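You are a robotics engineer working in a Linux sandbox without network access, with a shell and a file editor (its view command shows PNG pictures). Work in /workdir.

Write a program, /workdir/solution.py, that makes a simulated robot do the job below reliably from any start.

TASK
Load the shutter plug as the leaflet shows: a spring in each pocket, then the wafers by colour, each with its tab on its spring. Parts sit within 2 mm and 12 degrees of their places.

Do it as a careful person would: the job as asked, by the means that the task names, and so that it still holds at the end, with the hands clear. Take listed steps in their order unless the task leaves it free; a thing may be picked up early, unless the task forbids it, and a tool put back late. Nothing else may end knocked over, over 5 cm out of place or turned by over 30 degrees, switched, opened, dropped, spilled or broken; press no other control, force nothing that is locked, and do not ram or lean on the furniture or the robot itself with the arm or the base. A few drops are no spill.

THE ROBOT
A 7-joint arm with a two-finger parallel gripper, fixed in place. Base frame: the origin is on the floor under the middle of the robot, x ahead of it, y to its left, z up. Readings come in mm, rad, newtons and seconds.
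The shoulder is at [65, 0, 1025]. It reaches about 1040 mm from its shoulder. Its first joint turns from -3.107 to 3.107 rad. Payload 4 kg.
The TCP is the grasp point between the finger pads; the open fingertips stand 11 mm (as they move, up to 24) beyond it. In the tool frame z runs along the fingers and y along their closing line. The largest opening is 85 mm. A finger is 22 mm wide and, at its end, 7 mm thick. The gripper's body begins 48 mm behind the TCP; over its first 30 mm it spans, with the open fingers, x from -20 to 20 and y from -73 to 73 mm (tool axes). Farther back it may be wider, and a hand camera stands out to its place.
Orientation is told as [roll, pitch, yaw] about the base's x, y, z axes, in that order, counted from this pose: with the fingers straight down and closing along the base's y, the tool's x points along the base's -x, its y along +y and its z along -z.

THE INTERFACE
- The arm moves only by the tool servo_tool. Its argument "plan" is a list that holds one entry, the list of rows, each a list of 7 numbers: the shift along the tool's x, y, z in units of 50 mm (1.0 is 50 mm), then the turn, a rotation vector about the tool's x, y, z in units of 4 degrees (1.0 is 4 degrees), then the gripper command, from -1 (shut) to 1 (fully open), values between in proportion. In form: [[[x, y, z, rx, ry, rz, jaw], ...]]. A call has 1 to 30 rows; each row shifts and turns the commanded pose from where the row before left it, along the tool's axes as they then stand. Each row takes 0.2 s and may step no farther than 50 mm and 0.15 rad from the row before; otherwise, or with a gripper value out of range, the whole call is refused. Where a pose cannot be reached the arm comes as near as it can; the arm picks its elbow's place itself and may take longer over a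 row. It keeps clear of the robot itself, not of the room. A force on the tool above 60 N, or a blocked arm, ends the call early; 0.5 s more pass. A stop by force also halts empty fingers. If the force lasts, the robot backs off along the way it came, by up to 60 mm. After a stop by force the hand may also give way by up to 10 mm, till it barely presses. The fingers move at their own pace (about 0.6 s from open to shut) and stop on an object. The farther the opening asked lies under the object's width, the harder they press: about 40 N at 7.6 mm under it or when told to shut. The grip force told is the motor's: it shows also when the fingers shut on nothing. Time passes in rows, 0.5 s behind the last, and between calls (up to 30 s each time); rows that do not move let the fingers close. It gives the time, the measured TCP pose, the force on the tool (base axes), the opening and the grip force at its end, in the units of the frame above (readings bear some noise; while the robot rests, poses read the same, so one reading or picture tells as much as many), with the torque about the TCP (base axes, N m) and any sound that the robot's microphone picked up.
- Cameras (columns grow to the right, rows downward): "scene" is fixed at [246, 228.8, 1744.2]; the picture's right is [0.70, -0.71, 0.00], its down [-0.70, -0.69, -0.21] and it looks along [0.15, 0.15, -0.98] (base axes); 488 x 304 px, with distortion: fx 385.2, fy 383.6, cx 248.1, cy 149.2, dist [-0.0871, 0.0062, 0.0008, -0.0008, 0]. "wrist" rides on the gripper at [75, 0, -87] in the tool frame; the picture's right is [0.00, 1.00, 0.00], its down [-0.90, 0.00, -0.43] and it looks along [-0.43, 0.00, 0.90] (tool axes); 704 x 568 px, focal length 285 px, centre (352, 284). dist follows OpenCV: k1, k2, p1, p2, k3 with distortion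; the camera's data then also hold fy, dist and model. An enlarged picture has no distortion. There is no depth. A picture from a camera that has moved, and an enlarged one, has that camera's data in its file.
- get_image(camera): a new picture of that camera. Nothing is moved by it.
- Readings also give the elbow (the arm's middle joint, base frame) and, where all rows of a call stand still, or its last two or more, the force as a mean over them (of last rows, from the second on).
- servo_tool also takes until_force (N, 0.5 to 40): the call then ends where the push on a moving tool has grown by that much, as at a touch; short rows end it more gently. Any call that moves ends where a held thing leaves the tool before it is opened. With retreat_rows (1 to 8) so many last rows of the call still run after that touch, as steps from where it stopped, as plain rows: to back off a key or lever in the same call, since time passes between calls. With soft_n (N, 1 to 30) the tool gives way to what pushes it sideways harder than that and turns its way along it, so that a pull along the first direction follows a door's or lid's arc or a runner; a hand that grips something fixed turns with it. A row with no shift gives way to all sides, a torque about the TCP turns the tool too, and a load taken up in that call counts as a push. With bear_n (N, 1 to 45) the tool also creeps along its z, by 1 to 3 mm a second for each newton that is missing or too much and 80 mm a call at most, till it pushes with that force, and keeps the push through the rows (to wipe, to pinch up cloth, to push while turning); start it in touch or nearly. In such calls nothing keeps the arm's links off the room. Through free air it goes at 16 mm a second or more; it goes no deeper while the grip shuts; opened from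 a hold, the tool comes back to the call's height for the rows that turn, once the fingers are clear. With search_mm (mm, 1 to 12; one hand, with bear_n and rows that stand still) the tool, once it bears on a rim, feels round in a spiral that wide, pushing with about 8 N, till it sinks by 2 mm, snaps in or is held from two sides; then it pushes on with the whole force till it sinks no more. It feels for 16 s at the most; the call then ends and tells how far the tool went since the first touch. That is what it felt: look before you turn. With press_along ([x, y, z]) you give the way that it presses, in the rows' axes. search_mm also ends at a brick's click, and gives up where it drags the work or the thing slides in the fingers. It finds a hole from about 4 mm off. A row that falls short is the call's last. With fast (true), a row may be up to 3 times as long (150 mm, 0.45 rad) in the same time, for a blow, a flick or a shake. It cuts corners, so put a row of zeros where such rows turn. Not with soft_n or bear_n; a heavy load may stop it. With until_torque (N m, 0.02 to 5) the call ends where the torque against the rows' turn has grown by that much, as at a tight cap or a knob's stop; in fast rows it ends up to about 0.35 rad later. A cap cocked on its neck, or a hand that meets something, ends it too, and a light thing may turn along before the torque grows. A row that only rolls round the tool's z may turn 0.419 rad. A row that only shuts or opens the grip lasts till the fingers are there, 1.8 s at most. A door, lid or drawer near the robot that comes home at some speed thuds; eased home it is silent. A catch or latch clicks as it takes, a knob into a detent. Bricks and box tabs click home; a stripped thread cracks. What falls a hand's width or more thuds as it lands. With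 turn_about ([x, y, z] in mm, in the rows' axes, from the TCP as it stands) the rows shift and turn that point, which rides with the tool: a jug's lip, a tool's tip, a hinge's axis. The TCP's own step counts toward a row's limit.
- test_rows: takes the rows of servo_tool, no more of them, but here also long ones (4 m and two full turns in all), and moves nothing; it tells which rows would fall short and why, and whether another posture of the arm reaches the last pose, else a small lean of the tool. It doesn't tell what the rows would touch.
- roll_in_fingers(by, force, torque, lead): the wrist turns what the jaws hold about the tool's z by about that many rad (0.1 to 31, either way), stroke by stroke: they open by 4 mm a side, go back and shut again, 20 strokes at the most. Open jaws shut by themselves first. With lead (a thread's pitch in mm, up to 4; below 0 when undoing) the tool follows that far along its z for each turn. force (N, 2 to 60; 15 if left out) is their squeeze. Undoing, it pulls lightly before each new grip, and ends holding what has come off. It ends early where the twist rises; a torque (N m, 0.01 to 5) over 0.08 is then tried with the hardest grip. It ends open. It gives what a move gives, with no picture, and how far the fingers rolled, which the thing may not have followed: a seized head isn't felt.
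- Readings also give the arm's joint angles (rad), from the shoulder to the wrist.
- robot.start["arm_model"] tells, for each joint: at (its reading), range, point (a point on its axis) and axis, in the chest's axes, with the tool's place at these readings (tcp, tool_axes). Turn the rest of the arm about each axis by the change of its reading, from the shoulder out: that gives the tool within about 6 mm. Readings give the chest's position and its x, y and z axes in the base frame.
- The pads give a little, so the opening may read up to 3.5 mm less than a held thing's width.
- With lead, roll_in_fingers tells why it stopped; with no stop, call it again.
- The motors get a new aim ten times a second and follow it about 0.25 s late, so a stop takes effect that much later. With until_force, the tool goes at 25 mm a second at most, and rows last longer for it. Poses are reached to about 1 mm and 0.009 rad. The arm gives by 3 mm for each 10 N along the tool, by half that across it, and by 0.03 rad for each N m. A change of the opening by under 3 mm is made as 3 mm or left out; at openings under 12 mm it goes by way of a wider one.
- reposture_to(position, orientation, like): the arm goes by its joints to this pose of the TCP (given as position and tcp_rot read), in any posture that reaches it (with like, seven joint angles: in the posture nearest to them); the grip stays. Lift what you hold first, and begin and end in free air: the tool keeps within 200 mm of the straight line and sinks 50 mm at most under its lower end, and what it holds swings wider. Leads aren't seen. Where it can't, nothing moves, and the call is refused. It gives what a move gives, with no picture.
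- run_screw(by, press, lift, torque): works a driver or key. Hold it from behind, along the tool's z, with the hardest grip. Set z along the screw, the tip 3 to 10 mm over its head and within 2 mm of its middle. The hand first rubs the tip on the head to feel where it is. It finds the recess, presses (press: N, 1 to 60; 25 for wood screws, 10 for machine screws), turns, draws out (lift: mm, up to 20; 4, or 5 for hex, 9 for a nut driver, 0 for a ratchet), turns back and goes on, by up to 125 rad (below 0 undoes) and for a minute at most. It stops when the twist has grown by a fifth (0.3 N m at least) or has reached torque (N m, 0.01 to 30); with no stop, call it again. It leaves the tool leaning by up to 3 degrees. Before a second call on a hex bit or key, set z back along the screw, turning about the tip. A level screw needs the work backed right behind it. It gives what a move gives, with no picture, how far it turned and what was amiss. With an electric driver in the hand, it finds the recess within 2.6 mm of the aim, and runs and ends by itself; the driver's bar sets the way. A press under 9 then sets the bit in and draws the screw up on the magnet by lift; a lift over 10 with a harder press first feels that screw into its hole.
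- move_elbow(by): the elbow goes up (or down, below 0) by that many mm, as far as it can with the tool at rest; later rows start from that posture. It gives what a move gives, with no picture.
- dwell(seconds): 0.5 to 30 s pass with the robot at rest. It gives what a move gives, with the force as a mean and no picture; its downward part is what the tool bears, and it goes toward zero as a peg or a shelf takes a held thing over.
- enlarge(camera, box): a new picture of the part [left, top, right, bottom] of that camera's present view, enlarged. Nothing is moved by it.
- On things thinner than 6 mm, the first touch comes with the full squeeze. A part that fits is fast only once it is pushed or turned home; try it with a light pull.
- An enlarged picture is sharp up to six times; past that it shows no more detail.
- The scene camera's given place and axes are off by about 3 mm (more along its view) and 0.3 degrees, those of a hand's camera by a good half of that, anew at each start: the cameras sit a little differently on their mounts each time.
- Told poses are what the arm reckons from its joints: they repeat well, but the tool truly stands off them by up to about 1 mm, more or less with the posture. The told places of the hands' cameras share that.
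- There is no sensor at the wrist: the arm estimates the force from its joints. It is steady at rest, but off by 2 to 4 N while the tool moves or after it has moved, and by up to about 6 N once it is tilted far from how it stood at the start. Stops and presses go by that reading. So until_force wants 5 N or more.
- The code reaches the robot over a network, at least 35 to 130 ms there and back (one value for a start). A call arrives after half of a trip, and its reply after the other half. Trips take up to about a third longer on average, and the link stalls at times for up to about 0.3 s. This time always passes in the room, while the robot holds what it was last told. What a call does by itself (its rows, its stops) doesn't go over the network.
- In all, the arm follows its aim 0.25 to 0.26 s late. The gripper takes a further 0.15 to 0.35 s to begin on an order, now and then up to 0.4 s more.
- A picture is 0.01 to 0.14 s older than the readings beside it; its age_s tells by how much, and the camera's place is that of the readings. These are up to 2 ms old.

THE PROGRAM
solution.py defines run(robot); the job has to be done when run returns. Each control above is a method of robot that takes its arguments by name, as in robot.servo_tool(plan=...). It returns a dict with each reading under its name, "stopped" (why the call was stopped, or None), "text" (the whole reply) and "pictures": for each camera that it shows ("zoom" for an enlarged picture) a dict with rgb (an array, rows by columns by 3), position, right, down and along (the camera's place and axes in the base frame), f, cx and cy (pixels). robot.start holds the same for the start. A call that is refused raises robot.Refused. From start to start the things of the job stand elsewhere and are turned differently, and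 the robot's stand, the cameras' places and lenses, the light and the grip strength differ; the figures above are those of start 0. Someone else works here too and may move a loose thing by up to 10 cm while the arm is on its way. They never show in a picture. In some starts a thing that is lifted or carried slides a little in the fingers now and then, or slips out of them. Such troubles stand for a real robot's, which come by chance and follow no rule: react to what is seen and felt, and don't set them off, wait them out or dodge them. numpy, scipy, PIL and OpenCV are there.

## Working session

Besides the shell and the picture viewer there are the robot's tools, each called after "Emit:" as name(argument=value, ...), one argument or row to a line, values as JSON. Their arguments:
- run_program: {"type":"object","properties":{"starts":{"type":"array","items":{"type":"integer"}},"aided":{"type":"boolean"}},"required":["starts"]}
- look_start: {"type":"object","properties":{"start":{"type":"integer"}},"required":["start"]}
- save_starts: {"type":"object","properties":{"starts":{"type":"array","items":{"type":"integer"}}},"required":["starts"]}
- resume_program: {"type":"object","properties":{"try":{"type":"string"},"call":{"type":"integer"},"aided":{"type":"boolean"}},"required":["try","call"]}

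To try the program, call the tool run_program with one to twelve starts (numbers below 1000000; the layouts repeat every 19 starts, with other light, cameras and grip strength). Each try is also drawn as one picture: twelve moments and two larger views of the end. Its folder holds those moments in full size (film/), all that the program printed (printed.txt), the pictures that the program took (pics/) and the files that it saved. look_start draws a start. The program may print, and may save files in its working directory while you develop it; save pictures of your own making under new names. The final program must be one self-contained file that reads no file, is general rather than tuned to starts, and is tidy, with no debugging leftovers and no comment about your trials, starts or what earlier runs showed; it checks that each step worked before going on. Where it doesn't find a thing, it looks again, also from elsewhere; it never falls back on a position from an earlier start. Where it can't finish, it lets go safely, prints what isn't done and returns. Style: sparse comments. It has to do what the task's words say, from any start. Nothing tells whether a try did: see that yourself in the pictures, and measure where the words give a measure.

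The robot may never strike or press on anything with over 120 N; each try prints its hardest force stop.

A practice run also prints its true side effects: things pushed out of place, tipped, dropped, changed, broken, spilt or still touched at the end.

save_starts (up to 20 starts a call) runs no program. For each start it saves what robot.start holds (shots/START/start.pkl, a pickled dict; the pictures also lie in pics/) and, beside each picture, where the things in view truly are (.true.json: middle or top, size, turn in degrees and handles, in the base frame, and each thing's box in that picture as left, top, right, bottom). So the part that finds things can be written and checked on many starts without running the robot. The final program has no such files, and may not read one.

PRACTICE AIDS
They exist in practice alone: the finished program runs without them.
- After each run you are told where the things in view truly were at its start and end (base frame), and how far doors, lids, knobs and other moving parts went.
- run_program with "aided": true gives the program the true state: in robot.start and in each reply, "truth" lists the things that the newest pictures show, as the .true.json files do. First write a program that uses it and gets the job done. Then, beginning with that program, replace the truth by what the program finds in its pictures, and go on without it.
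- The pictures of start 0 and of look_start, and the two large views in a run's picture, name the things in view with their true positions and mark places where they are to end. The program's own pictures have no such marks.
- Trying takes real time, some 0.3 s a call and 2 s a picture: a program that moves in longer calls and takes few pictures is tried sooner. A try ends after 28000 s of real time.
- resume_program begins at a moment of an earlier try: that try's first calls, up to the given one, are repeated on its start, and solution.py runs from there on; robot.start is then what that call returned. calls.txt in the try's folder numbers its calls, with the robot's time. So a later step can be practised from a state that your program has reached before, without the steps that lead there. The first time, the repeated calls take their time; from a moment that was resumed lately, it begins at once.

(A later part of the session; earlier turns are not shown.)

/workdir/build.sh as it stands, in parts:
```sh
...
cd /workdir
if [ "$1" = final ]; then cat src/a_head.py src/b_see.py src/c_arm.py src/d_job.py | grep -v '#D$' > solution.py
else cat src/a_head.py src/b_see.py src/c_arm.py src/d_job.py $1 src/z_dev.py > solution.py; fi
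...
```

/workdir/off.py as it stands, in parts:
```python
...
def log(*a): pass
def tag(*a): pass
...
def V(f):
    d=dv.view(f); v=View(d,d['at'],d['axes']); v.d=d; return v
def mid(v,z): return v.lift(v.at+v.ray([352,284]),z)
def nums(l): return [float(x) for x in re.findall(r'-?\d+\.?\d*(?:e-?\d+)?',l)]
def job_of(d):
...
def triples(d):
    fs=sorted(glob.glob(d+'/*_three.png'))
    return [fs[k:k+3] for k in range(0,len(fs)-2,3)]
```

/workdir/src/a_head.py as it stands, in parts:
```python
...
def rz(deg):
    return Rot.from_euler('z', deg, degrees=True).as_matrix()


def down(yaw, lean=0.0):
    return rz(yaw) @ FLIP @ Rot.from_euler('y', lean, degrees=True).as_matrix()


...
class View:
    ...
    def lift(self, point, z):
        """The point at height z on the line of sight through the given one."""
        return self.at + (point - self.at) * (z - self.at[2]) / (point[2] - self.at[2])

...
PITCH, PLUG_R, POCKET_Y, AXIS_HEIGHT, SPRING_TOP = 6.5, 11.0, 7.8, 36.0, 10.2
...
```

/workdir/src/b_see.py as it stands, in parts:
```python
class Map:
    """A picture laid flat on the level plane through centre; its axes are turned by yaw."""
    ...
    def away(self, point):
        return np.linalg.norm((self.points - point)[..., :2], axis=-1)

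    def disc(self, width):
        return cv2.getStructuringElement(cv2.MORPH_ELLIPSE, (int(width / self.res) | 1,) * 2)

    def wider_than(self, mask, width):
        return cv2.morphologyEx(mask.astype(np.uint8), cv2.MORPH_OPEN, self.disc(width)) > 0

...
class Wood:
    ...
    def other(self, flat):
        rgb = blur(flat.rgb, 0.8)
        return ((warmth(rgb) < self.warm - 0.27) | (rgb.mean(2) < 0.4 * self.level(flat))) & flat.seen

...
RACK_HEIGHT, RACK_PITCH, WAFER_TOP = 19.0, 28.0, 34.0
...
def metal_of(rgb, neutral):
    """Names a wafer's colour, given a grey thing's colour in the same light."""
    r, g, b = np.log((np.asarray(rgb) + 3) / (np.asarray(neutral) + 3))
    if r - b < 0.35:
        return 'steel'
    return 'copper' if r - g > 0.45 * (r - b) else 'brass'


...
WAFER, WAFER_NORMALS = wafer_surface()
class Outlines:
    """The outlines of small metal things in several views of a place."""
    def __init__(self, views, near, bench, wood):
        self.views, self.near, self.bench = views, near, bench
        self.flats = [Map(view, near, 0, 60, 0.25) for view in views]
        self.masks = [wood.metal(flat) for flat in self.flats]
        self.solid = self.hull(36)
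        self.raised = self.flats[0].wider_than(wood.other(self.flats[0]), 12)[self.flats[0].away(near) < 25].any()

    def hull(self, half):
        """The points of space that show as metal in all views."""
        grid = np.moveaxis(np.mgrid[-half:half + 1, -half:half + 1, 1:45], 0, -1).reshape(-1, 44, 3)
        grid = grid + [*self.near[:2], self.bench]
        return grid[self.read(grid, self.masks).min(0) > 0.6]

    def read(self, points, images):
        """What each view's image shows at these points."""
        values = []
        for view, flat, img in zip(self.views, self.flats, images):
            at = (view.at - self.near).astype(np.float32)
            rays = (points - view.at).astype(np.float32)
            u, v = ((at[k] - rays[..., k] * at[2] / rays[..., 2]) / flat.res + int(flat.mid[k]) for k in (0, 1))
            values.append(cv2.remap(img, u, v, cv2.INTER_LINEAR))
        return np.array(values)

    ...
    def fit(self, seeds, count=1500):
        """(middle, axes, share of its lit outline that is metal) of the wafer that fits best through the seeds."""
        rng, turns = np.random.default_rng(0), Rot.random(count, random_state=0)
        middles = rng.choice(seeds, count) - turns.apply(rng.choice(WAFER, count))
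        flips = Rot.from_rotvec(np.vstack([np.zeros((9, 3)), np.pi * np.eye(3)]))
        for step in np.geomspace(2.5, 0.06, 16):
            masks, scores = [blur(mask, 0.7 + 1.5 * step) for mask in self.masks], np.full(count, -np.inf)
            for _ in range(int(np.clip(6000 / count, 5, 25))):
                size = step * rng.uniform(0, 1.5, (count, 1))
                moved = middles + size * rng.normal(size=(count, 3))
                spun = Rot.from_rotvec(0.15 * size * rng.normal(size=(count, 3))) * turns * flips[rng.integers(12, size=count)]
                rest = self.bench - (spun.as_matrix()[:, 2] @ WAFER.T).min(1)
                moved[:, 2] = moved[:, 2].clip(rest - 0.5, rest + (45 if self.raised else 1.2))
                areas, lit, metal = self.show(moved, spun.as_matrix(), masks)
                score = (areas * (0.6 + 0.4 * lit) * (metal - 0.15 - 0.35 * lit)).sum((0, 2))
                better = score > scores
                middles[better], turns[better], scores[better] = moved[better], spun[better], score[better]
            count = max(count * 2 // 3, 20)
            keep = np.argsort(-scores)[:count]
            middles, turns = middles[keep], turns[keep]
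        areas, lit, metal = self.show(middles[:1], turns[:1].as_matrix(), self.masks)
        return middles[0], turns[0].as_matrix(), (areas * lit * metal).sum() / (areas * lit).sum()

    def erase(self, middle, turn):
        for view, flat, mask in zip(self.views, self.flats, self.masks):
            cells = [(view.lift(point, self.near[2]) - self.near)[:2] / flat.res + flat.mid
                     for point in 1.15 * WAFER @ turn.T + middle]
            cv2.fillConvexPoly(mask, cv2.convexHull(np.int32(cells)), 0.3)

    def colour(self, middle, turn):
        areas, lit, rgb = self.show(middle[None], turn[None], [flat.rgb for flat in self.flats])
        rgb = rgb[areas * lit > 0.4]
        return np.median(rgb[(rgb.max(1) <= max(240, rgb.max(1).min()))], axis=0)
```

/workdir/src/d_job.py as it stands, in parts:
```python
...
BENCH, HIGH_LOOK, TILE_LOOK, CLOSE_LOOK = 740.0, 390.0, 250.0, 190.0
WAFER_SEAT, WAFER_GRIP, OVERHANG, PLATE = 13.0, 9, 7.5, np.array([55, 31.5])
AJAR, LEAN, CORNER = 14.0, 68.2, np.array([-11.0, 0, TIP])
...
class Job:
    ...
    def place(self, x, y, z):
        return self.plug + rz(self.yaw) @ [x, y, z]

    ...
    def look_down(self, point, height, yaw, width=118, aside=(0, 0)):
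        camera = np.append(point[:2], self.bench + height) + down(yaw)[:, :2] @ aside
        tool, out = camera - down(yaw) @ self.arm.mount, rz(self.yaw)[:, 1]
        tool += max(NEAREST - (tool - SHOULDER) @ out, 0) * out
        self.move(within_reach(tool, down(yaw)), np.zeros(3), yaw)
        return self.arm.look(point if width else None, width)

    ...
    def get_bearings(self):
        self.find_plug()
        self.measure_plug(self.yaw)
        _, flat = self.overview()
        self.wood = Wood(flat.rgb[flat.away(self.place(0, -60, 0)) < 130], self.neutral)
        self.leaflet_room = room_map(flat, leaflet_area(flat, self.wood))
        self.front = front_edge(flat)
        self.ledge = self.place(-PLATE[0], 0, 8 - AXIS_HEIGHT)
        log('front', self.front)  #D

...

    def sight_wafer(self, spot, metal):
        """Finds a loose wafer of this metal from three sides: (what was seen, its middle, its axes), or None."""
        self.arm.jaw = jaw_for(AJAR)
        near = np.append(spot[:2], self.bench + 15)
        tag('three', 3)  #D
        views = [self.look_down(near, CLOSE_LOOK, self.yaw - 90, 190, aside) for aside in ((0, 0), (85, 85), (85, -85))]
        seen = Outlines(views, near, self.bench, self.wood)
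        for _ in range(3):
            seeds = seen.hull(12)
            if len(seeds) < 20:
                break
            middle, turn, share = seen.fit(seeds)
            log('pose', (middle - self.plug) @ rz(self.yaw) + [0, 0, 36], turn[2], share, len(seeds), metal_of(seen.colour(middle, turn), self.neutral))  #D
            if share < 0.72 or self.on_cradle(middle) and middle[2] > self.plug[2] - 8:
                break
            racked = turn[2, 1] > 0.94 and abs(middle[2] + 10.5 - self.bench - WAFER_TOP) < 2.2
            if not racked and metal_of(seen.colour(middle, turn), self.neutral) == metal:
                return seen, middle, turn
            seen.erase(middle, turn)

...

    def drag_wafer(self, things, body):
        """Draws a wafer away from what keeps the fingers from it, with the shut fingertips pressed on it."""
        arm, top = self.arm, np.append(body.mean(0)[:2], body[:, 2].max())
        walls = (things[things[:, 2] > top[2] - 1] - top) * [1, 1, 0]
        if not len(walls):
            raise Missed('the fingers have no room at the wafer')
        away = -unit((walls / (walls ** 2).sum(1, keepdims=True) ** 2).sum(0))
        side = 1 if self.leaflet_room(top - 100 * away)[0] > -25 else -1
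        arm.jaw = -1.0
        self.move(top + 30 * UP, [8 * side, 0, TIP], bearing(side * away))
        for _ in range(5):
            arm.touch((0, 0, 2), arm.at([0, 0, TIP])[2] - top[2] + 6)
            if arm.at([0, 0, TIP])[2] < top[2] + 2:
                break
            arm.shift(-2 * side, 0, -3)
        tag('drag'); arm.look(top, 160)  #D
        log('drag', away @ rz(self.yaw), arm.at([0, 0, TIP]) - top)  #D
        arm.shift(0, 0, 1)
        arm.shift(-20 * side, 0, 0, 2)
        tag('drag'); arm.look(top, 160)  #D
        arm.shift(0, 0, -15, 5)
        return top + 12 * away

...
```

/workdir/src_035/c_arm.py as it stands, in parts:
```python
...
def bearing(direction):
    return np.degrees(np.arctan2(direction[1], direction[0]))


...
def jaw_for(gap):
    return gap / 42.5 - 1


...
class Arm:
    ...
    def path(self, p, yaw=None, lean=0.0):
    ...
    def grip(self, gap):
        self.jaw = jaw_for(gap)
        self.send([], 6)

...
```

View /tmp/a.png

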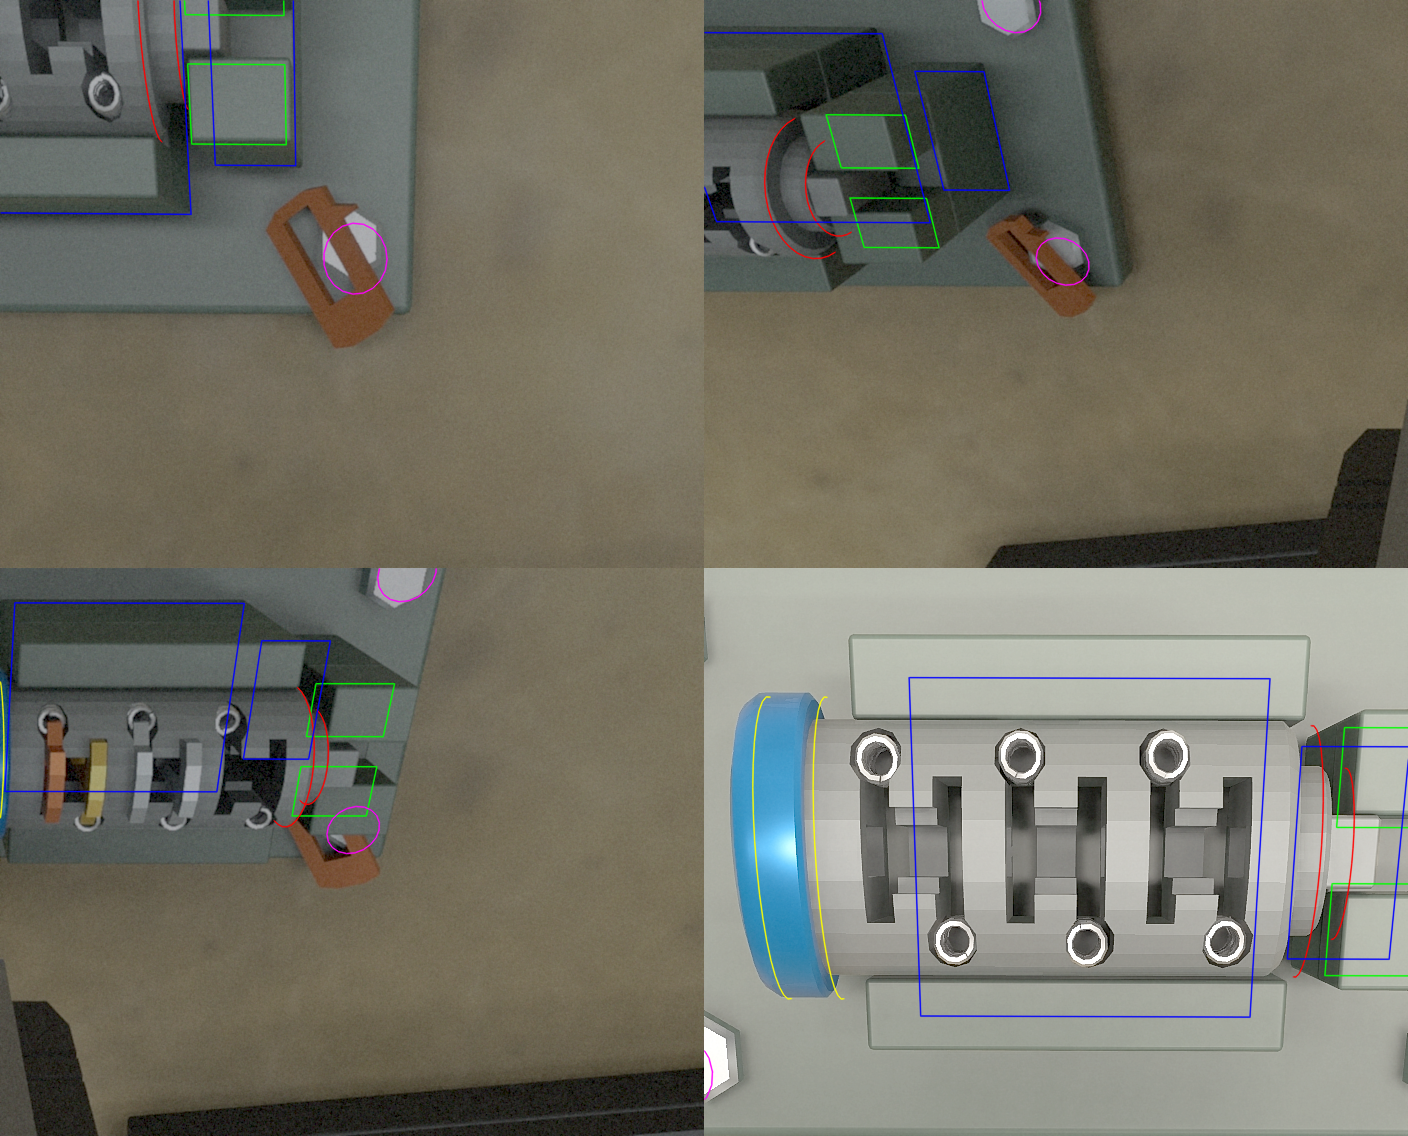

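```bash
cd /workdir && cp -r src src_036 && python3 - <<'E'
s=open('src/b_see.py').read()
a=s.index("        self.solid = self.hull(36)"); b=s.index("    def read(self, points, images):")
s=s[:a]+'''        self.whole = [mask.copy() for mask in self.masks]
        self.raised = self.flats[0].wider_than(wood.other(self.flats[0]), 12)[self.flats[0].away(near) < 25].any()

    def space(self, half, height):
        grid = np.moveaxis(np.mgrid[-half:half + 1, -half:half + 1, 1:height + 1], 0, -1)
        return grid.reshape(-1, height, 3) + [*self.near[:2], self.bench]

    def seeds(self, half, height):
        """The points of space that show as metal in all views."""
        grid = self.space(half, height)
        return grid[self.read(grid, self.masks).min(0) > 0.6]

    def others(self, body):
        """The points of space that show as metal in all views, and beside this wafer in most of them."""
        grid = self.space(36, int(WAFER_TOP))
        return grid[(self.read(grid, self.whole).min(0) > 0.6) & (self.read(grid, self.covers(body)).sum(0) < 1.5)]

    def covers(self, body):
        """What a wafer hides in each view."""
        covers = [np.zeros_like(mask) for mask in self.masks]
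        for view, flat, cover in zip(self.views, self.flats, covers):
            cells = [(view.lift(point, self.near[2]) - self.near)[:2] / flat.res + flat.mid for point in body]
            cv2.fillConvexPoly(cover, cv2.convexHull(np.int32(cells)), 1)
        return [cv2.dilate(cover, flat.disc(3)) for cover, flat in zip(covers, self.flats)]

'''+s[b:]
a=s.index("    def erase(self, middle, turn):"); b=s.index("    def colour(self, middle, turn):")
s=s[:a]+'''    def erase(self, body):
        for mask, cover in zip(self.masks, self.covers(body)):
            mask[cover > 0] = 0.3

'''+s[b:]
s=s.replace("rest + (45 if self.raised else 1.2))","rest + (50 if self.raised else 1.2))")
open('src/b_see.py','w').write(s)

s=open('src/d_job.py').read()
s=s.replace("        self.ledge = self.place(-PLATE[0], 0, 8 - AXIS_HEIGHT)\n","        self.cradle, self.ledge = self.plug.copy(), self.place(-PLATE[0], 0, 8 - AXIS_HEIGHT)\n")
a=s.index("    def sight_wafer(self, spot, metal):"); b=s.index("    def drag_wafer")
s=s[:a]+'''    def cradle_height(self, points):
        """How high the cradle, the plug and its wafers stand over the bench at these places."""
        x, y, _ = np.moveaxis((points - self.cradle) @ rz(self.yaw), -1, 0)
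        along, y = (points - self.plug) @ rz(self.yaw)[:, 0], abs(y)
        barrel = lambda radius: (y < radius) * (AXIS_HEIGHT + np.sqrt(np.maximum(radius ** 2 - y ** 2, 0)))
        plate = 8 * (abs(x) < PLATE[0]) * (y < PLATE[1])
        bolts = 12.5 * (np.hypot(abs(x) - 46, y - 22.5) < 5.3)
        walls = AXIS_HEIGHT * (abs(x - 2.2) < 20) * (y < 17.5)
        fork = 41 * (abs(x - 30) < 9) * (y < 11.5)
        wafers = (AXIS_HEIGHT + WAFER_SEAT) * np.isin(np.round(along / PITCH + 2.5), list(self.seated)) * (y < 6)
        return np.maximum.reduce([plate, bolts, walls, fork, wafers, barrel(PLUG_R) * (abs(along) < 23),
                                  barrel(13.3) * (abs(along + 26) < 3.5)])

    def look_round(self, near):
        self.arm.jaw = jaw_for(AJAR)
        tag('three', 3)  #D
        views = [self.look_down(near, CLOSE_LOOK, self.yaw - 90, 190, aside) for aside in ((0, 0), (85, 85), (85, -85))]
        return Outlines(views, near, self.bench, self.wood)

    def sight_wafer(self, seen, metals, reach=12):
        """Finds a loose wafer of one of these metals: (points of its body, its axes), or None."""
        for _ in range(3):
            seeds = seen.seeds(reach, 56)
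            if len(seeds) < 20:
                break
            middle, turn, share = seen.fit(seeds)
            body = WAFER @ turn.T + middle
            log('pose', (middle - self.plug) @ rz(self.yaw) + [0, 0, 36], turn[2], share, len(seeds), metal_of(seen.colour(middle, turn), self.neutral))  #D
            if share < 0.72:
                break
            racked = turn[2, 1] > 0.94 and abs(middle[2] + 10.5 - self.bench - WAFER_TOP) < 2.2
            sunk = middle[2] > self.plug[2] - 8 and (self.bench + self.cradle_height(body) > body[:, 2] + 3).mean() > 0.15
            if not racked and not sunk and metal_of(seen.colour(middle, turn), self.neutral) in metals:
                return body, turn
            seen.erase(body)

    def things_round(self, seen, body):
        """Points on the tops of the things round a wafer."""
        flat = Map(seen.views[0], np.append(body.mean(0)[:2], self.bench + RACK_HEIGHT), 0, 40, 1.0)
        beside = lambda points: (abs((points - self.cradle) @ rz(self.yaw)[:, :2]) > PLATE + 4).any(-1)
        racks = flat.wider_than(self.wood.other(flat), 12) & beside(flat.points)
        tops, others = flat.points.copy(), seen.others(body)
        tops[..., 2] = self.bench + np.where(racks, RACK_HEIGHT, self.cradle_height(tops))
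        return np.vstack([tops.reshape(-1, 3), others[beside(others)]])

    def wafer_grip(self, things, body, yaw, x, faces):
        """Plans a grip from above with the wafer's middle at the tool's x: (depth, place of the tips, width)."""
        R = down(yaw)
        origin = body.mean(0) - x * R[:, 0]
        between = abs((body - origin) @ R[:, 0]) < 11
        if between.mean() < 0.3 or self.leaflet_room(origin + 100 * R[:, 0])[0] < -25:
            return -99, origin, 0
        body = body[between]
        across = (body - origin) @ R[:, 1]
        origin, width = origin + (across.max() + across.min()) / 2 * R[:, 1], np.ptp(across)
        along, out = abs((things - origin) @ R[:, :2]).T
        swept = (along < 12.5) & (out > min(width, 14) / 2 - 1)
        # Above its tip a finger grows thicker.
        out = out - max(width + 6, AJAR) / 2
        clear = things[:, 2] - np.where(out < 8.5, 0, 1.8 * out - 12)
        tips = max(clear[swept].max(initial=self.bench), body[:, 2].min(), body[:, 2].max() - 12)
        sides = [body] if faces else [body[across < across.min() + 1], body[across > across.max() - 1]]
        return min(side[:, 2].max() for side in sides) - tips, np.append(origin[:2], tips), width

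    def best_wafer_grip(self, things, body, turn):
        """(depth, place of the tips, width, yaw, the wafer's axis between the fingers) of the best grip."""
        grips = []
        for axis, square, skew, x in product(range(3), (-90, 90), range(-45, 46, 15), range(-12, 13, 2)):
            if abs(turn[2, axis]) < 0.75 and (axis < 2 or abs(skew) < 20):
                yaw = bearing(turn[:, axis]) + square + skew
                depth, tips, width = self.wafer_grip(things, body, yaw, x, axis == 2)
                merit = (3 * np.clip(depth - 1.2, -9, 0) + min(depth, 8) / 4 + (0, -1.5, 1)[axis] - abs(skew) / 15
                         + turn[:, 1] @ down(yaw)[:, 0] / 2 - abs(x + 4) / 12 + self.chance.uniform(0, 0.2 * self.misses))
                grips.append((merit, depth, tips, width, yaw, axis, skew, x))
        return max(grips, key=lambda grip: grip[0])[1:]

'''+s[b:]
open('src/d_job.py','w').write(s)
s=open('off.py').read()
s=s.replace("    j.log=L\n","    j.log=L; j.cradle=j.plug.copy(); j.seated=set()\n")
open('off.py','w').write(s)
E
cat > /tmp/t3.py <<'E'
import sys; sys.path.insert(0,'/workdir')
from off import *
import pickle,time
res=[]
for d in sorted(glob.glob(sys.argv[1])):
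    T=triples(d)
    if not T: continue
    try: j=job_of(d)
    except Exception as e: print(d,'skip',e); continue
    poses={}
    for i,l in enumerate(j.log):
        m=re.search(r'(v\d+)_three',l)
        if m: last=m.group(1)
        if l.startswith('pose'): poses.setdefault(last,[]).append(l)
    prev=None
    for t in T:
        P=poses.get(t[2].split('/')[-1][:4])
        if not P: continue
        n=nums(P[-1]); p=np.array(n[:3])
        if n[6]<.72: continue
        if prev is not None and np.linalg.norm(prev-p)<3: continue
        prev=p
        vs=[V(f) for f in t]; near=mid(vs[0],j.bench+15)
        seen=Outlines(vs,near,j.bench,j.wood)
        if not seen.raised: continue
        f=j.sight_wafer(seen,[P[-1].split()[-1]])
        if not f: print(t[0][5:],'none',p); continue
        body,turn=f; th=j.things_round(seen,body); t0=time.time()
        g=j.best_wafer_grip(th,body,turn)
        print(t[0][5:-10],(body.mean(0)-j.plug)@rz(j.yaw)+[0,0,36],turn[2],'depth %.1f w %.1f axis %d skew %d x %d'%(g[0],g[2],g[4],g[5],g[6]),flush=True)
        res.append((t,j.bench,th,body,turn,g))
pickle.dump(res,open(sys.argv[2],'wb'))
E
(python3 /tmp/t3.py 'runs/03[0-3]_*' /tmp/r1.pkl > /tmp/o1.txt 2>&1 &) ; timeout 550 python3 /tmp/t3.py 'runs/03[4-6]_*' /tmp/r2.pkl; cat /tmp/o1.txt
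```

```text
034_start11/v036 [-66.39   5.5    2.07] [-0.09  0.07  0.99] depth 2.8 w 13.8 axis 0 skew 15 x 10
034_start11/v056 [-67.06  10.26   1.52] [-0.05 -0.03  1.  ] depth 2.0 w 13.8 axis 0 skew 15 x 10
034_start11/v069 [-66.61   2.66   2.03] [-0.09  0.04  1.  ] depth 2.5 w 13.8 axis 0 skew 15 x 10
034_start11/v100 [-62.7    4.24   5.51] [-0.03  0.45  0.89] depth 8.2 w 14.4 axis 0 skew 0 x 6
034_start11/v112 [-64.3    5.02   5.43] [-0.04  0.4   0.91] depth 7.8 w 14.4 axis 0 skew 0 x 4
034_start11/v131 [-66.09   3.62   1.46] [ 0.03  0.   -1.  ] depth 2.1 w 14.2 axis 0 skew 0 x 2
034_start11/v143 [-65.63   2.79   1.61] [-0.05  0.01 -1.  ] depth 2.0 w 14.2 axis 0 skew 0 x 2
034_start11/v155 [-64.75   5.77   4.78] [-0.01  0.38 -0.93] depth 7.5 w 14.3 axis 0 skew 0 x 4
034_start11/v167 [-64.39   2.87   4.63] [ 0.04  0.39 -0.92] depth 7.8 w 14.2 axis 0 skew 0 x 4
034_start11/v179 [-62.76   2.53   5.15] [ 0.05  0.44 -0.9 ] depth 8.1 w 14.2 axis 0 skew 0 x 6
034_start11/v194 [-64.78   4.13   4.72] [ 0.05  0.38 -0.92] depth 7.9 w 14.2 axis 0 skew 0 x 4
034_start11/v207 [-66.47   3.26   1.81] [-0.06  0.06 -1.  ] depth 2.7 w 14.2 axis 0 skew 0 x 2
034_start11/v219 [-66.35   4.36   2.14] [ 0.03  0.07 -1.  ] depth 3.3 w 14.2 axis 0 skew 0 x 2
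034_start11/v231 [-64.3    3.69   5.01] [ 0.02  0.41 -0.91] depth 8.1 w 14.2 axis 0 skew 0 x 4
034_start11/v243 [-64.02   2.39   4.84] [ 0.04  0.41 -0.91] depth 8.1 w 14.2 axis 0 skew 0 x 4
034_start11/v257 [-67.47   2.89   1.57] [ 0.03 -0.04 -1.  ] depth 2.6 w 14.2 axis 0 skew 0 x 2
034_start11/v270 [-61.63   3.14   5.84] [ 0.05  0.48 -0.88] depth 9.0 w 14.2 axis 0 skew 0 x 6
034_start11/v282 [-61.72   4.08   5.33] [ 0.03  0.47 -0.88] depth 8.5 w 14.2 axis 0 skew 0 x 6
034_start11/v306 [-70.26   2.32   1.08] [ 0.02 -0.02 -1.  ] depth 2.1 w 14.2 axis 0 skew 0 x -2
034_start11/v313 [-66.31   3.26   2.02] [ 0.06  0.08 -0.99] depth 3.3 w 14.2 axis 0 skew 0 x 2
034_start11/v330 [-66.09   2.72   2.  ] [-0.02  0.07 -1.  ] depth 3.0 w 14.2 axis 0 skew 0 x 2
034_start11/v348 [-68.6    2.4    1.47] [ 0.06 -0.01 -1.  ] depth 2.1 w 14.2 axis 0 skew 0 x 0
034_start11/v365 [-67.31   3.18   1.16] [ 0.05 -0.01 -1.  ] depth 2.0 w 14.2 axis 0 skew 0 x 0
034_start11/v377 [-66.54   2.86   2.26] [ 0.05  0.04 -1.  ] depth 2.7 w 14.2 axis 0 skew 0 x 2
034_start14/v020 [-67.22   3.37   1.61] [ 0.07 -0.   -1.  ] depth 2.1 w 14.2 axis 0 skew 0 x 0
034_start14/v039 [-64.04   2.89   4.92] [ 0.04  0.42 -0.91] depth 8.2 w 14.2 axis 0 skew 0 x 4
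034_start14/v051 [-63.94   2.84   4.68] [ 0.02  0.41 -0.91] depth 7.8 w 14.2 axis 0 skew 0 x 4
034_start14/v063 [-66.18   3.33   2.19] [ 0.04  0.08 -1.  ] depth 3.5 w 14.2 axis 0 skew 0 x 2
034_start14/v075 [-63.12   1.95   5.19] [ 0.02  0.46 -0.89] depth 8.4 w 14.2 axis 0 skew 0 x 6
034_start14/v094 [-64.28   2.48   5.04] [ 0.05  0.42 -0.91] depth 8.4 w 14.2 axis 0 skew 0 x 4
034_start14/v111 [-64.34   3.28   4.84] [ 0.04  0.39 -0.92] depth 8.0 w 14.2 axis 0 skew 0 x 4
034_start14/v123 [-66.27   2.84   1.95] [ 0.04  0.06 -1.  ] depth 3.1 w 14.2 axis 0 skew 0 x 4
034_start14/v135 [-60.71   2.77   5.66] [ 0.02  0.51 -0.86] depth 8.3 w 11.5 axis 0 skew 0 x 8
034_start14/v150 [-65.97   3.5    2.33] [ 0.05  0.05 -1.  ] depth 3.0 w 14.2 axis 0 skew 0 x 2
034_start14/v169 [-66.49   1.4    1.82] [ 0.05  0.01 -1.  ] depth 2.2 w 14.2 axis 0 skew 0 x 2
034_start14/v181 [-62.04   3.43   5.13] [ 0.02  0.45 -0.89] depth 8.2 w 14.2 axis 0 skew 0 x 6
034_start14/v193 [-66.3    2.89   1.42] [ 0.06  0.05 -1.  ] depth 2.5 w 14.2 axis 0 skew 0 x 2
034_start14/v219 [-67.87   2.41   1.27] [ 0.09  0.01 -1.  ] depth 1.9 w 14.1 axis 0 skew 0 x 0
034_start14/v231 [-69.3    2.74   1.42] [ 0.1 -0.  -1. ] depth 1.9 w 14.1 axis 0 skew 0 x -2
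034_start14/v243 [-67.1    2.96   1.31] [ 0.06 -0.   -1.  ] depth 2.0 w 14.2 axis 0 skew 0 x 2
034_start14/v255 [-63.46   2.69   5.01] [-0.05  0.43 -0.9 ] depth 7.4 w 14.5 axis 0 skew 0 x 6
034_start14/v267 [-66.45   2.42   1.49] [ 0.05  0.03 -1.  ] depth 2.5 w 14.2 axis 0 skew 0 x 2
034_start14/v289 [-66.94   2.5    1.47] [ 0.04  0.   -1.  ] depth 2.0 w 14.2 axis 0 skew 0 x 2
034_start14/v301 [-65.81   0.68   2.03] [ 0.05  0.08 -1.  ] depth 3.4 w 14.2 axis 0 skew 0 x 2
034_start14/v313 [-65.76   3.24   1.65] [ 0.08  0.01 -1.  ] depth 2.1 w 11.4 axis 0 skew 0 x 8
034_start14/v330 [-67.28   2.46   1.48] [ 0.07  0.06 -1.  ] depth 2.6 w 14.2 axis 0 skew 0 x 2
034_start14/v344 [-69.52   2.49   1.26] [ 0.06 -0.04 -1.  ] depth 2.3 w 14.2 axis 0 skew 0 x -2
034_start14/v357 [-67.17   3.04   1.7 ] [ 0.08 -0.04 -1.  ] depth 2.6 w 14.2 axis 0 skew 0 x 2
034_start14/v369 [-66.59   2.89   2.02] [ 0.04  0.02 -1.  ] depth 2.4 w 14.2 axis 0 skew 0 x 2
034_start9/v085_three.png none [  60.17 -112.01   23.16]
034_start9/v089_three.png none [ 143.55 -102.22   23.33]
034_start9/v092_three.png none [  60.04 -110.03   25.33]
034_start9/v114 [-24.27 -42.93   1.43] [-0.07 -0.02 -1.  ] depth 2.1 w 22.0 axis 1 skew 0 x -4
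034_start9/v120 [-24.82 -56.72   1.28] [-0.06 -0.01 -1.  ] depth 1.8 w 14.2 axis 0 skew 0 x -4
034_start9/v147 [-24.72 -53.62   1.63] [-0.07  0.   -1.  ] depth 2.0 w 14.2 axis 0 skew 0 x -4
035_start11/v068 [-24.45 -42.75   1.33] [-0.08 -0.04 -1.  ] depth 2.1 w 22.0 axis 1 skew 0 x -4
035_start11/v074 [-24.91 -59.34   0.91] [-0.05 -0.01 -1.  ] depth 1.5 w 14.2 axis 0 skew 0 x -4
035_start11/v103 [  7.5  -42.23   1.16] [-0.05 -0.04 -1.  ] depth 1.8 w 22.0 axis 1 skew 0 x -4
035_start11/v109 [  6.09 -59.68   1.18] [-0.06 -0.04 -1.  ] depth 1.6 w 14.2 axis 0 skew 0 x -4
035_start14/v027 [ -0.64 -42.28   1.75] [-0.07 -0.02  1.  ] depth 2.3 w 22.0 axis 1 skew 0 x -4
035_start14/v033 [  0.61 -58.31   1.31] [-0.07 -0.01  1.  ] depth 1.8 w 14.2 axis 0 skew 0 x -4
035_start5/v035 [ -0.3  -43.07   1.42] [-0.03 -0.06  1.  ] depth 2.0 w 22.0 axis 1 skew 0 x -4
035_start9/v115 [  7.14 -42.42   1.14] [-0.07 -0.01 -1.  ] depth 1.6 w 22.0 axis 1 skew 0 x -4
035_start9/v121 [  6.35 -59.24   1.47] [-0.07 -0.04 -1.  ] depth 1.7 w 14.2 axis 0 skew 0 x -4
036_start101/v058_three.png none [  83.86 -157.52   22.87]
036_start101/v061_three.png none [  30.07 -142.01   23.11]
036_start101/v064_three.png none [ 137.9  -173.57   28.62]
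036_start104/v065 [ 43.26 -24.85  11.2 ] [ 0.45 -0.    0.89] depth 1.7 w 14.1 axis 0 skew -30 x 12
036_start104/v093 [ 61.2  -22.44   4.84] [-0.49  0.22  0.84] depth 5.3 w 22.4 axis 1 skew -15 x -10
036_start104/v098 [ 64.51 -21.51   1.88] [-0.07  0.05  1.  ] depth 2.4 w 22.0 axis 1 skew 0 x -8
036_start104/v103 [ 79.66 -24.35   1.41] [-0.03  0.04  1.  ] depth 2.3 w 14.2 axis 0 skew 0 x -4
036_start110/v103 [ 157.75 -142.23   24.1 ] [ 0.39  0.92 -0.08] depth 12.0 w 3.9 axis 2 skew 0 x -4
036_start110/v111 [ 174.07 -138.16   20.31] [ 0.08 -0.02 -1.  ] depth 2.1 w 14.2 axis 0 skew 0 x 4
036_start110/v117 [ 157.3  -128.75   20.16] [ 0.08 -0.05 -1.  ] depth 2.2 w 14.2 axis 0 skew 0 x -2
036_start110/v122 [ 152.41 -144.32   20.53] [-0.04  0.01  1.  ] depth 2.0 w 11.4 axis 0 skew 0 x 12
036_start110/v127 [ 154.4  -165.67   17.46] [-0.07  0.07 -1.  ] depth -2.1 w 22.0 axis 1 skew 0 x -8
036_start110/v132 [ 169.19 -155.41   17.89] [-0.07  0.1  -0.99] depth -4.9 w 15.1 axis 0 skew -30 x -12
036_start110/v137 [ 181.03 -165.44   20.27] [ 0.03 -0.   -1.  ] depth 2.0 w 14.2 axis 0 skew 0 x 2
036_start110/v142 [ 191.53 -156.45   19.77] [ 0.06 -0.1  -0.99] depth 1.7 w 14.3 axis 0 skew 0 x 2
036_start110/v152 [ 173.79 -150.38   19.82] [ 0.06  0.01 -1.  ] depth 1.6 w 14.2 axis 0 skew 0 x 0
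036_start110/v157 [ 164.99 -134.43   20.31] [ 0.04  0.05 -1.  ] depth 2.6 w 14.2 axis 0 skew 0 x 0
036_start110/v171 [ 153.5  -123.7    20.01] [-0.07  0.11 -0.99] depth 1.1 w 14.6 axis 0 skew 15 x -6
036_start110/v176 [ 162.14 -139.09   20.16] [ 0.06  0.   -1.  ] depth 1.9 w 14.2 axis 0 skew 0 x -2
036_start110/v181 [ 148.91 -126.71   20.05] [ 0.25 -0.02 -0.97] depth 0.9 w 13.8 axis 0 skew 0 x -2
036_start110/v186 [ 132.53 -136.27   19.81] [ 0.02  0.05 -1.  ] depth 2.2 w 14.2 axis 0 skew 0 x -4
036_start110/v191 [ 125.   -122.4    19.26] [ 0.21 -0.13 -0.97] depth 1.2 w 14.3 axis 0 skew 0 x -2
036_start110/v196 [ 111.74 -111.82   19.74] [ 0.05  0.03 -1.  ] depth -4.9 w 15.2 axis 0 skew -30 x 12
036_start110/v201 [ 100.41 -125.15   20.12] [-0.05  0.03  1.  ] depth 0.2 w 15.1 axis 0 skew 30 x -12
036_start110/v206 [  98.   -106.25   20.71] [ 0.03  0.04 -1.  ] depth 2.1 w 16.8 axis 0 skew -15 x -4
036_start110/v211 [ 97.94 -89.2   20.73] [ 0.09 -0.01  1.  ] depth 2.1 w 16.7 axis 0 skew 45 x -12
036_start110/v219 [ 91.19 -71.68  19.16] [ 0.08 -0.08  0.99] depth 1.0 w 15.3 axis 0 skew 15 x -10
036_start110/v225 [ 77.61 -58.78  20.  ] [ 0.06  0.03 -1.  ] depth 1.9 w 14.2 axis 0 skew 0 x -4
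036_start110/v230 [ 97.1  -56.08  20.34] [ 0.07  0.01 -1.  ] depth 2.1 w 22.4 axis 1 skew -30 x -10
036_start110/v235 [ 95.05 -36.62  19.94] [-0.02  0.04 -1.  ] depth 2.0 w 14.2 axis 0 skew 0 x -4
036_start110/v240 [ 90.95 -20.56   1.43] [ 0.04  0.02 -1.  ] depth 1.6 w 22.0 axis 1 skew 0 x -8
036_start110/v245 [82.07 -6.23  1.38] [ 0.1  -0.04 -0.99] depth 2.2 w 22.0 axis 1 skew 0 x -4
036_start110/v257 [ 82.31 -18.71   1.72] [-0.08  0.03  1.  ] depth 2.0 w 14.2 axis 0 skew 0 x -10
036_start110/v263 [75.67 -1.99  1.54] [-0.04  0.05  1.  ] depth 2.3 w 17.3 axis 0 skew 15 x 8
036_start110/v297 [-87.56 -20.26   1.3 ] [ 0.07  0.03 -1.  ] depth 2.2 w 14.2 axis 0 skew 0 x -8
036_start110/v316 [   2.43 -113.05   27.33] [-0.29 -0.96 -0.06] depth 12.0 w 3.4 axis 2 skew 0 x -4
036_start110/v319 [ 25.03 -96.69  24.44] [ 0.38  0.92 -0.11] depth 12.0 w 4.5 axis 2 skew 0 x -4
031_start1/v058 [ 98.05 -79.88  29.53] [0.33 0.94 0.06] depth 12.0 w 3.4 axis 2 skew 0 x -4
031_start11/v032 [ 233.65 -119.14   19.63] [ 0.04  0.05 -1.  ] depth 2.0 w 14.2 axis 0 skew 0 x 0
031_start14/v015_three.png none [  93.12 -102.81   23.81]
031_start14/v018_three.png none [147.23 -88.22  23.67]
031_start14/v021 [111.62 -61.93   1.48] [-0.04  0.06 -1.  ] depth 2.5 w 14.2 axis 0 skew 0 x -4
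031_start14/v057_three.png none [  39.21 -118.85   23.57]
031_start5/v015_three.png none [221.49 -36.34  23.67]
031_start5/v018_three.png none [169.28 -56.66  23.33]
031_start5/v021_three.png none [143.34 -66.94  23.49]
031_start5/v024_three.png none [117.77 -78.09  23.26]
031_start5/v048_three.png none [117.33 -77.98  23.24]
031_start6/v024_three.png none [   1.63 -134.82   23.68]
031_start6/v030 [  29.02 -141.58   23.82] [0.39 0.92 0.09] depth 12.0 w 4.0 axis 2 skew 0 x -4
031_start6/v036_three.png none [  82.42 -156.21   23.6 ]
031_start6/v060_three.png none [  28.83 -142.16   23.57]
031_start6/v063_three.png none [  83.56 -156.85   23.88]
031_start9/v015 [ 35.02 -52.28   0.91] [0.04 0.02 1.  ] depth 1.7 w 11.4 axis 0 skew 0 x 8
031_start9/v041_three.png none [  59.74 -111.63   23.11]
031_start9/v044 [ 34.38 -77.86  10.61] [ 0.03 -1.   -0.03] depth 12.0 w 2.5 axis 2 skew 0 x -4
032_start1/v037_three.png none [123.37 -82.13  22.83]
032_start1/v109 [ 84.19 -44.55  13.67] [ 0.14  0.99 -0.05] depth 12.0 w 3.2 axis 2 skew 0 x -6
032_start1/v185 [-16.56 -43.03   2.02] [ 0.19 -0.03 -0.98] depth 1.9 w 22.0 axis 1 skew 0 x -12
032_start1/v206 [-15.67 -42.93   2.12] [-0.18  0.01 -0.98] depth 1.9 w 22.0 axis 1 skew 0 x -12
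032_start1/v227 [-20.2  -43.06   2.23] [ 0.11 -0.05 -0.99] depth 2.4 w 22.0 axis 1 skew 0 x -12
032_start1/v262 [-23.66 -42.81   1.81] [ 0.11 -0.03 -0.99] depth 1.9 w 22.0 axis 1 skew 0 x -12
032_start11/v055 [ 150.05 -162.94   23.44] [ 0.36  0.93 -0.04] depth 12.0 w 2.9 axis 2 skew 0 x -4
032_start11/v152_three.png none [ 199.77 -136.97   23.25]
032_start11/v155 [ 150.1  -163.07   23.15] [ 0.35  0.94 -0.02] depth 12.0 w 2.4 axis 2 skew 0 x -4
032_start11/v158 [ 223.68 -211.54    7.07] [ 1.   -0.02 -0.01] depth 8.9 w 2.1 axis 2 skew 0 x 12
032_start14/v015_three.png none [  92.7  -103.02   23.62]
032_start14/v018_three.png none [146.62 -88.1   23.56]
032_start14/v021_three.png none [  65.67 -110.54   23.91]
032_start14/v048 [  25.08 -125.31   19.28] [-0.25 -0.04  0.97] depth 1.3 w 22.1 axis 1 skew 15 x -12
032_start14/v151 [  88.63 -143.87    2.42] [-0.05  0.03  1.  ] depth 2.3 w 14.2 axis 0 skew 0 x -2
032_start14/v253 [ 19.7  -44.6    2.05] [-0.14  0.   -0.99] depth 2.5 w 22.0 axis 1 skew 0 x -6
032_start14/v298 [ 24.99 -46.76   2.08] [-0.13  0.02 -0.99] depth 2.6 w 22.0 axis 1 skew 0 x -6
032_start14/v343_three.png none [145.76 -88.25  23.87]
032_start14/v346 [  38.47 -118.47   23.89] [ 0.39  0.92 -0.04] depth 12.0 w 2.8 axis 2 skew 0 x -4
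032_start14/v358_three.png none [145.7  -88.33  24.05]
032_start14/v368 [-45.53  25.11  10.79] [-0.09 -0.95 -0.3 ] depth 9.1 w 8.1 axis 2 skew 0 x -4
032_start14/v381 [ 26.4  -48.37   2.49] [-0.11  0.02 -0.99] depth 2.2 w 22.0 axis 1 skew 0 x -6
032_start14/v395 [ 27.9  -45.6    2.61] [-0.13  0.01 -0.99] depth 2.3 w 22.0 axis 1 skew 0 x -8
032_start5/v015_three.png none [169.03 -56.61  23.58]
032_start5/v018_three.png none [221.37 -36.83  23.53]
032_start5/v021 [258.18 -72.25   1.61] [-0.14 -0.02 -0.99] depth 1.5 w 14.1 axis 0 skew 0 x -4
032_start5/v090 [64.63  4.24  1.53] [-0.1  -0.03 -0.99] depth 2.3 w 22.0 axis 1 skew 0 x -6
032_start5/v118 [133.71 -83.09  20.73] [-0.11 -0.    0.99] depth 1.9 w 14.1 axis 0 skew 0 x -4
032_start6/v018 [48.09  5.09  9.56] [ 0.02 -0.03  1.  ] depth -2.1 w 14.8 axis 0 skew -30 x 12
032_start6/v039 [  30.46 -142.26   23.45] [0.36 0.93 0.03] depth 12.0 w 2.6 axis 2 skew 0 x -4
032_start6/v068 [  32.72 -114.26    7.7 ] [1.   0.01 0.03] depth 12.0 w 2.4 axis 2 skew 0 x 4
032_start9/v015_three.png none [ 144.03 -103.01   23.51]
032_start9/v018 [ 143.81 -103.98   26.96] [-0.92 -0.39  0.01] depth 12.0 w 2.1 axis 2 skew 0 x -4
032_start9/v021_three.png none [ 171.5  -100.02   23.08]
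032_start9/v024_three.png none [  88.13 -108.36   23.16]
032_start9/v027 [  60.39 -110.77   23.54] [0.39 0.92 0.01] depth 12.0 w 2.1 axis 2 skew 0 x -4
032_start9/v039_three.png none [ 116.02 -105.8    23.42]
032_start9/v042 [ 89.02 -78.26   1.19] [ 0.07  0.01 -1.  ] depth 1.6 w 22.0 axis 1 skew 0 x -4
032_start9/v052 [  32.29 -115.46   28.34] [-0.44 -0.9   0.01] depth 12.0 w 2.3 axis 2 skew 0 x -4
032_start9/v070_three.png none [  60.75 -112.38   22.53]
032_start9/v073 [  49.8  -168.1     1.19] [ 0.02 -0.01 -1.  ] depth 2.1 w 14.2 axis 0 skew 0 x -4
033_start11/v062 [ 46.86 -50.94   1.23] [ 0.06 -0.02 -1.  ] depth 2.1 w 11.4 axis 0 skew 0 x 8
033_start11/v070 [ 46.78 -47.68   1.49] [ 0.05 -0.02 -1.  ] depth 1.9 w 22.0 axis 1 skew 0 x -4
033_start11/v086 [ 43.5  -47.18   1.15] [ 0.09 -0.01 -1.  ] depth 1.6 w 22.0 axis 1 skew 0 x -4
033_start11/v094 [ 37.53 -48.01   1.05] [ 0.03 -0.01 -1.  ] depth 1.3 w 22.0 axis 1 skew 0 x -4
033_start11/v118 [ 33.26 -47.51   1.12] [ 0.07 -0.01 -1.  ] depth 1.5 w 22.0 axis 1 skew 0 x -4
033_start11/v158 [ 27.54 -44.01   1.21] [ 0.03 -0.05 -1.  ] depth 1.9 w 22.0 axis 1 skew 0 x -6
033_start11/v182 [ 19.59 -41.2    1.08] [ 0.05 -0.03 -1.  ] depth 1.6 w 22.0 axis 1 skew 0 x -8
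```

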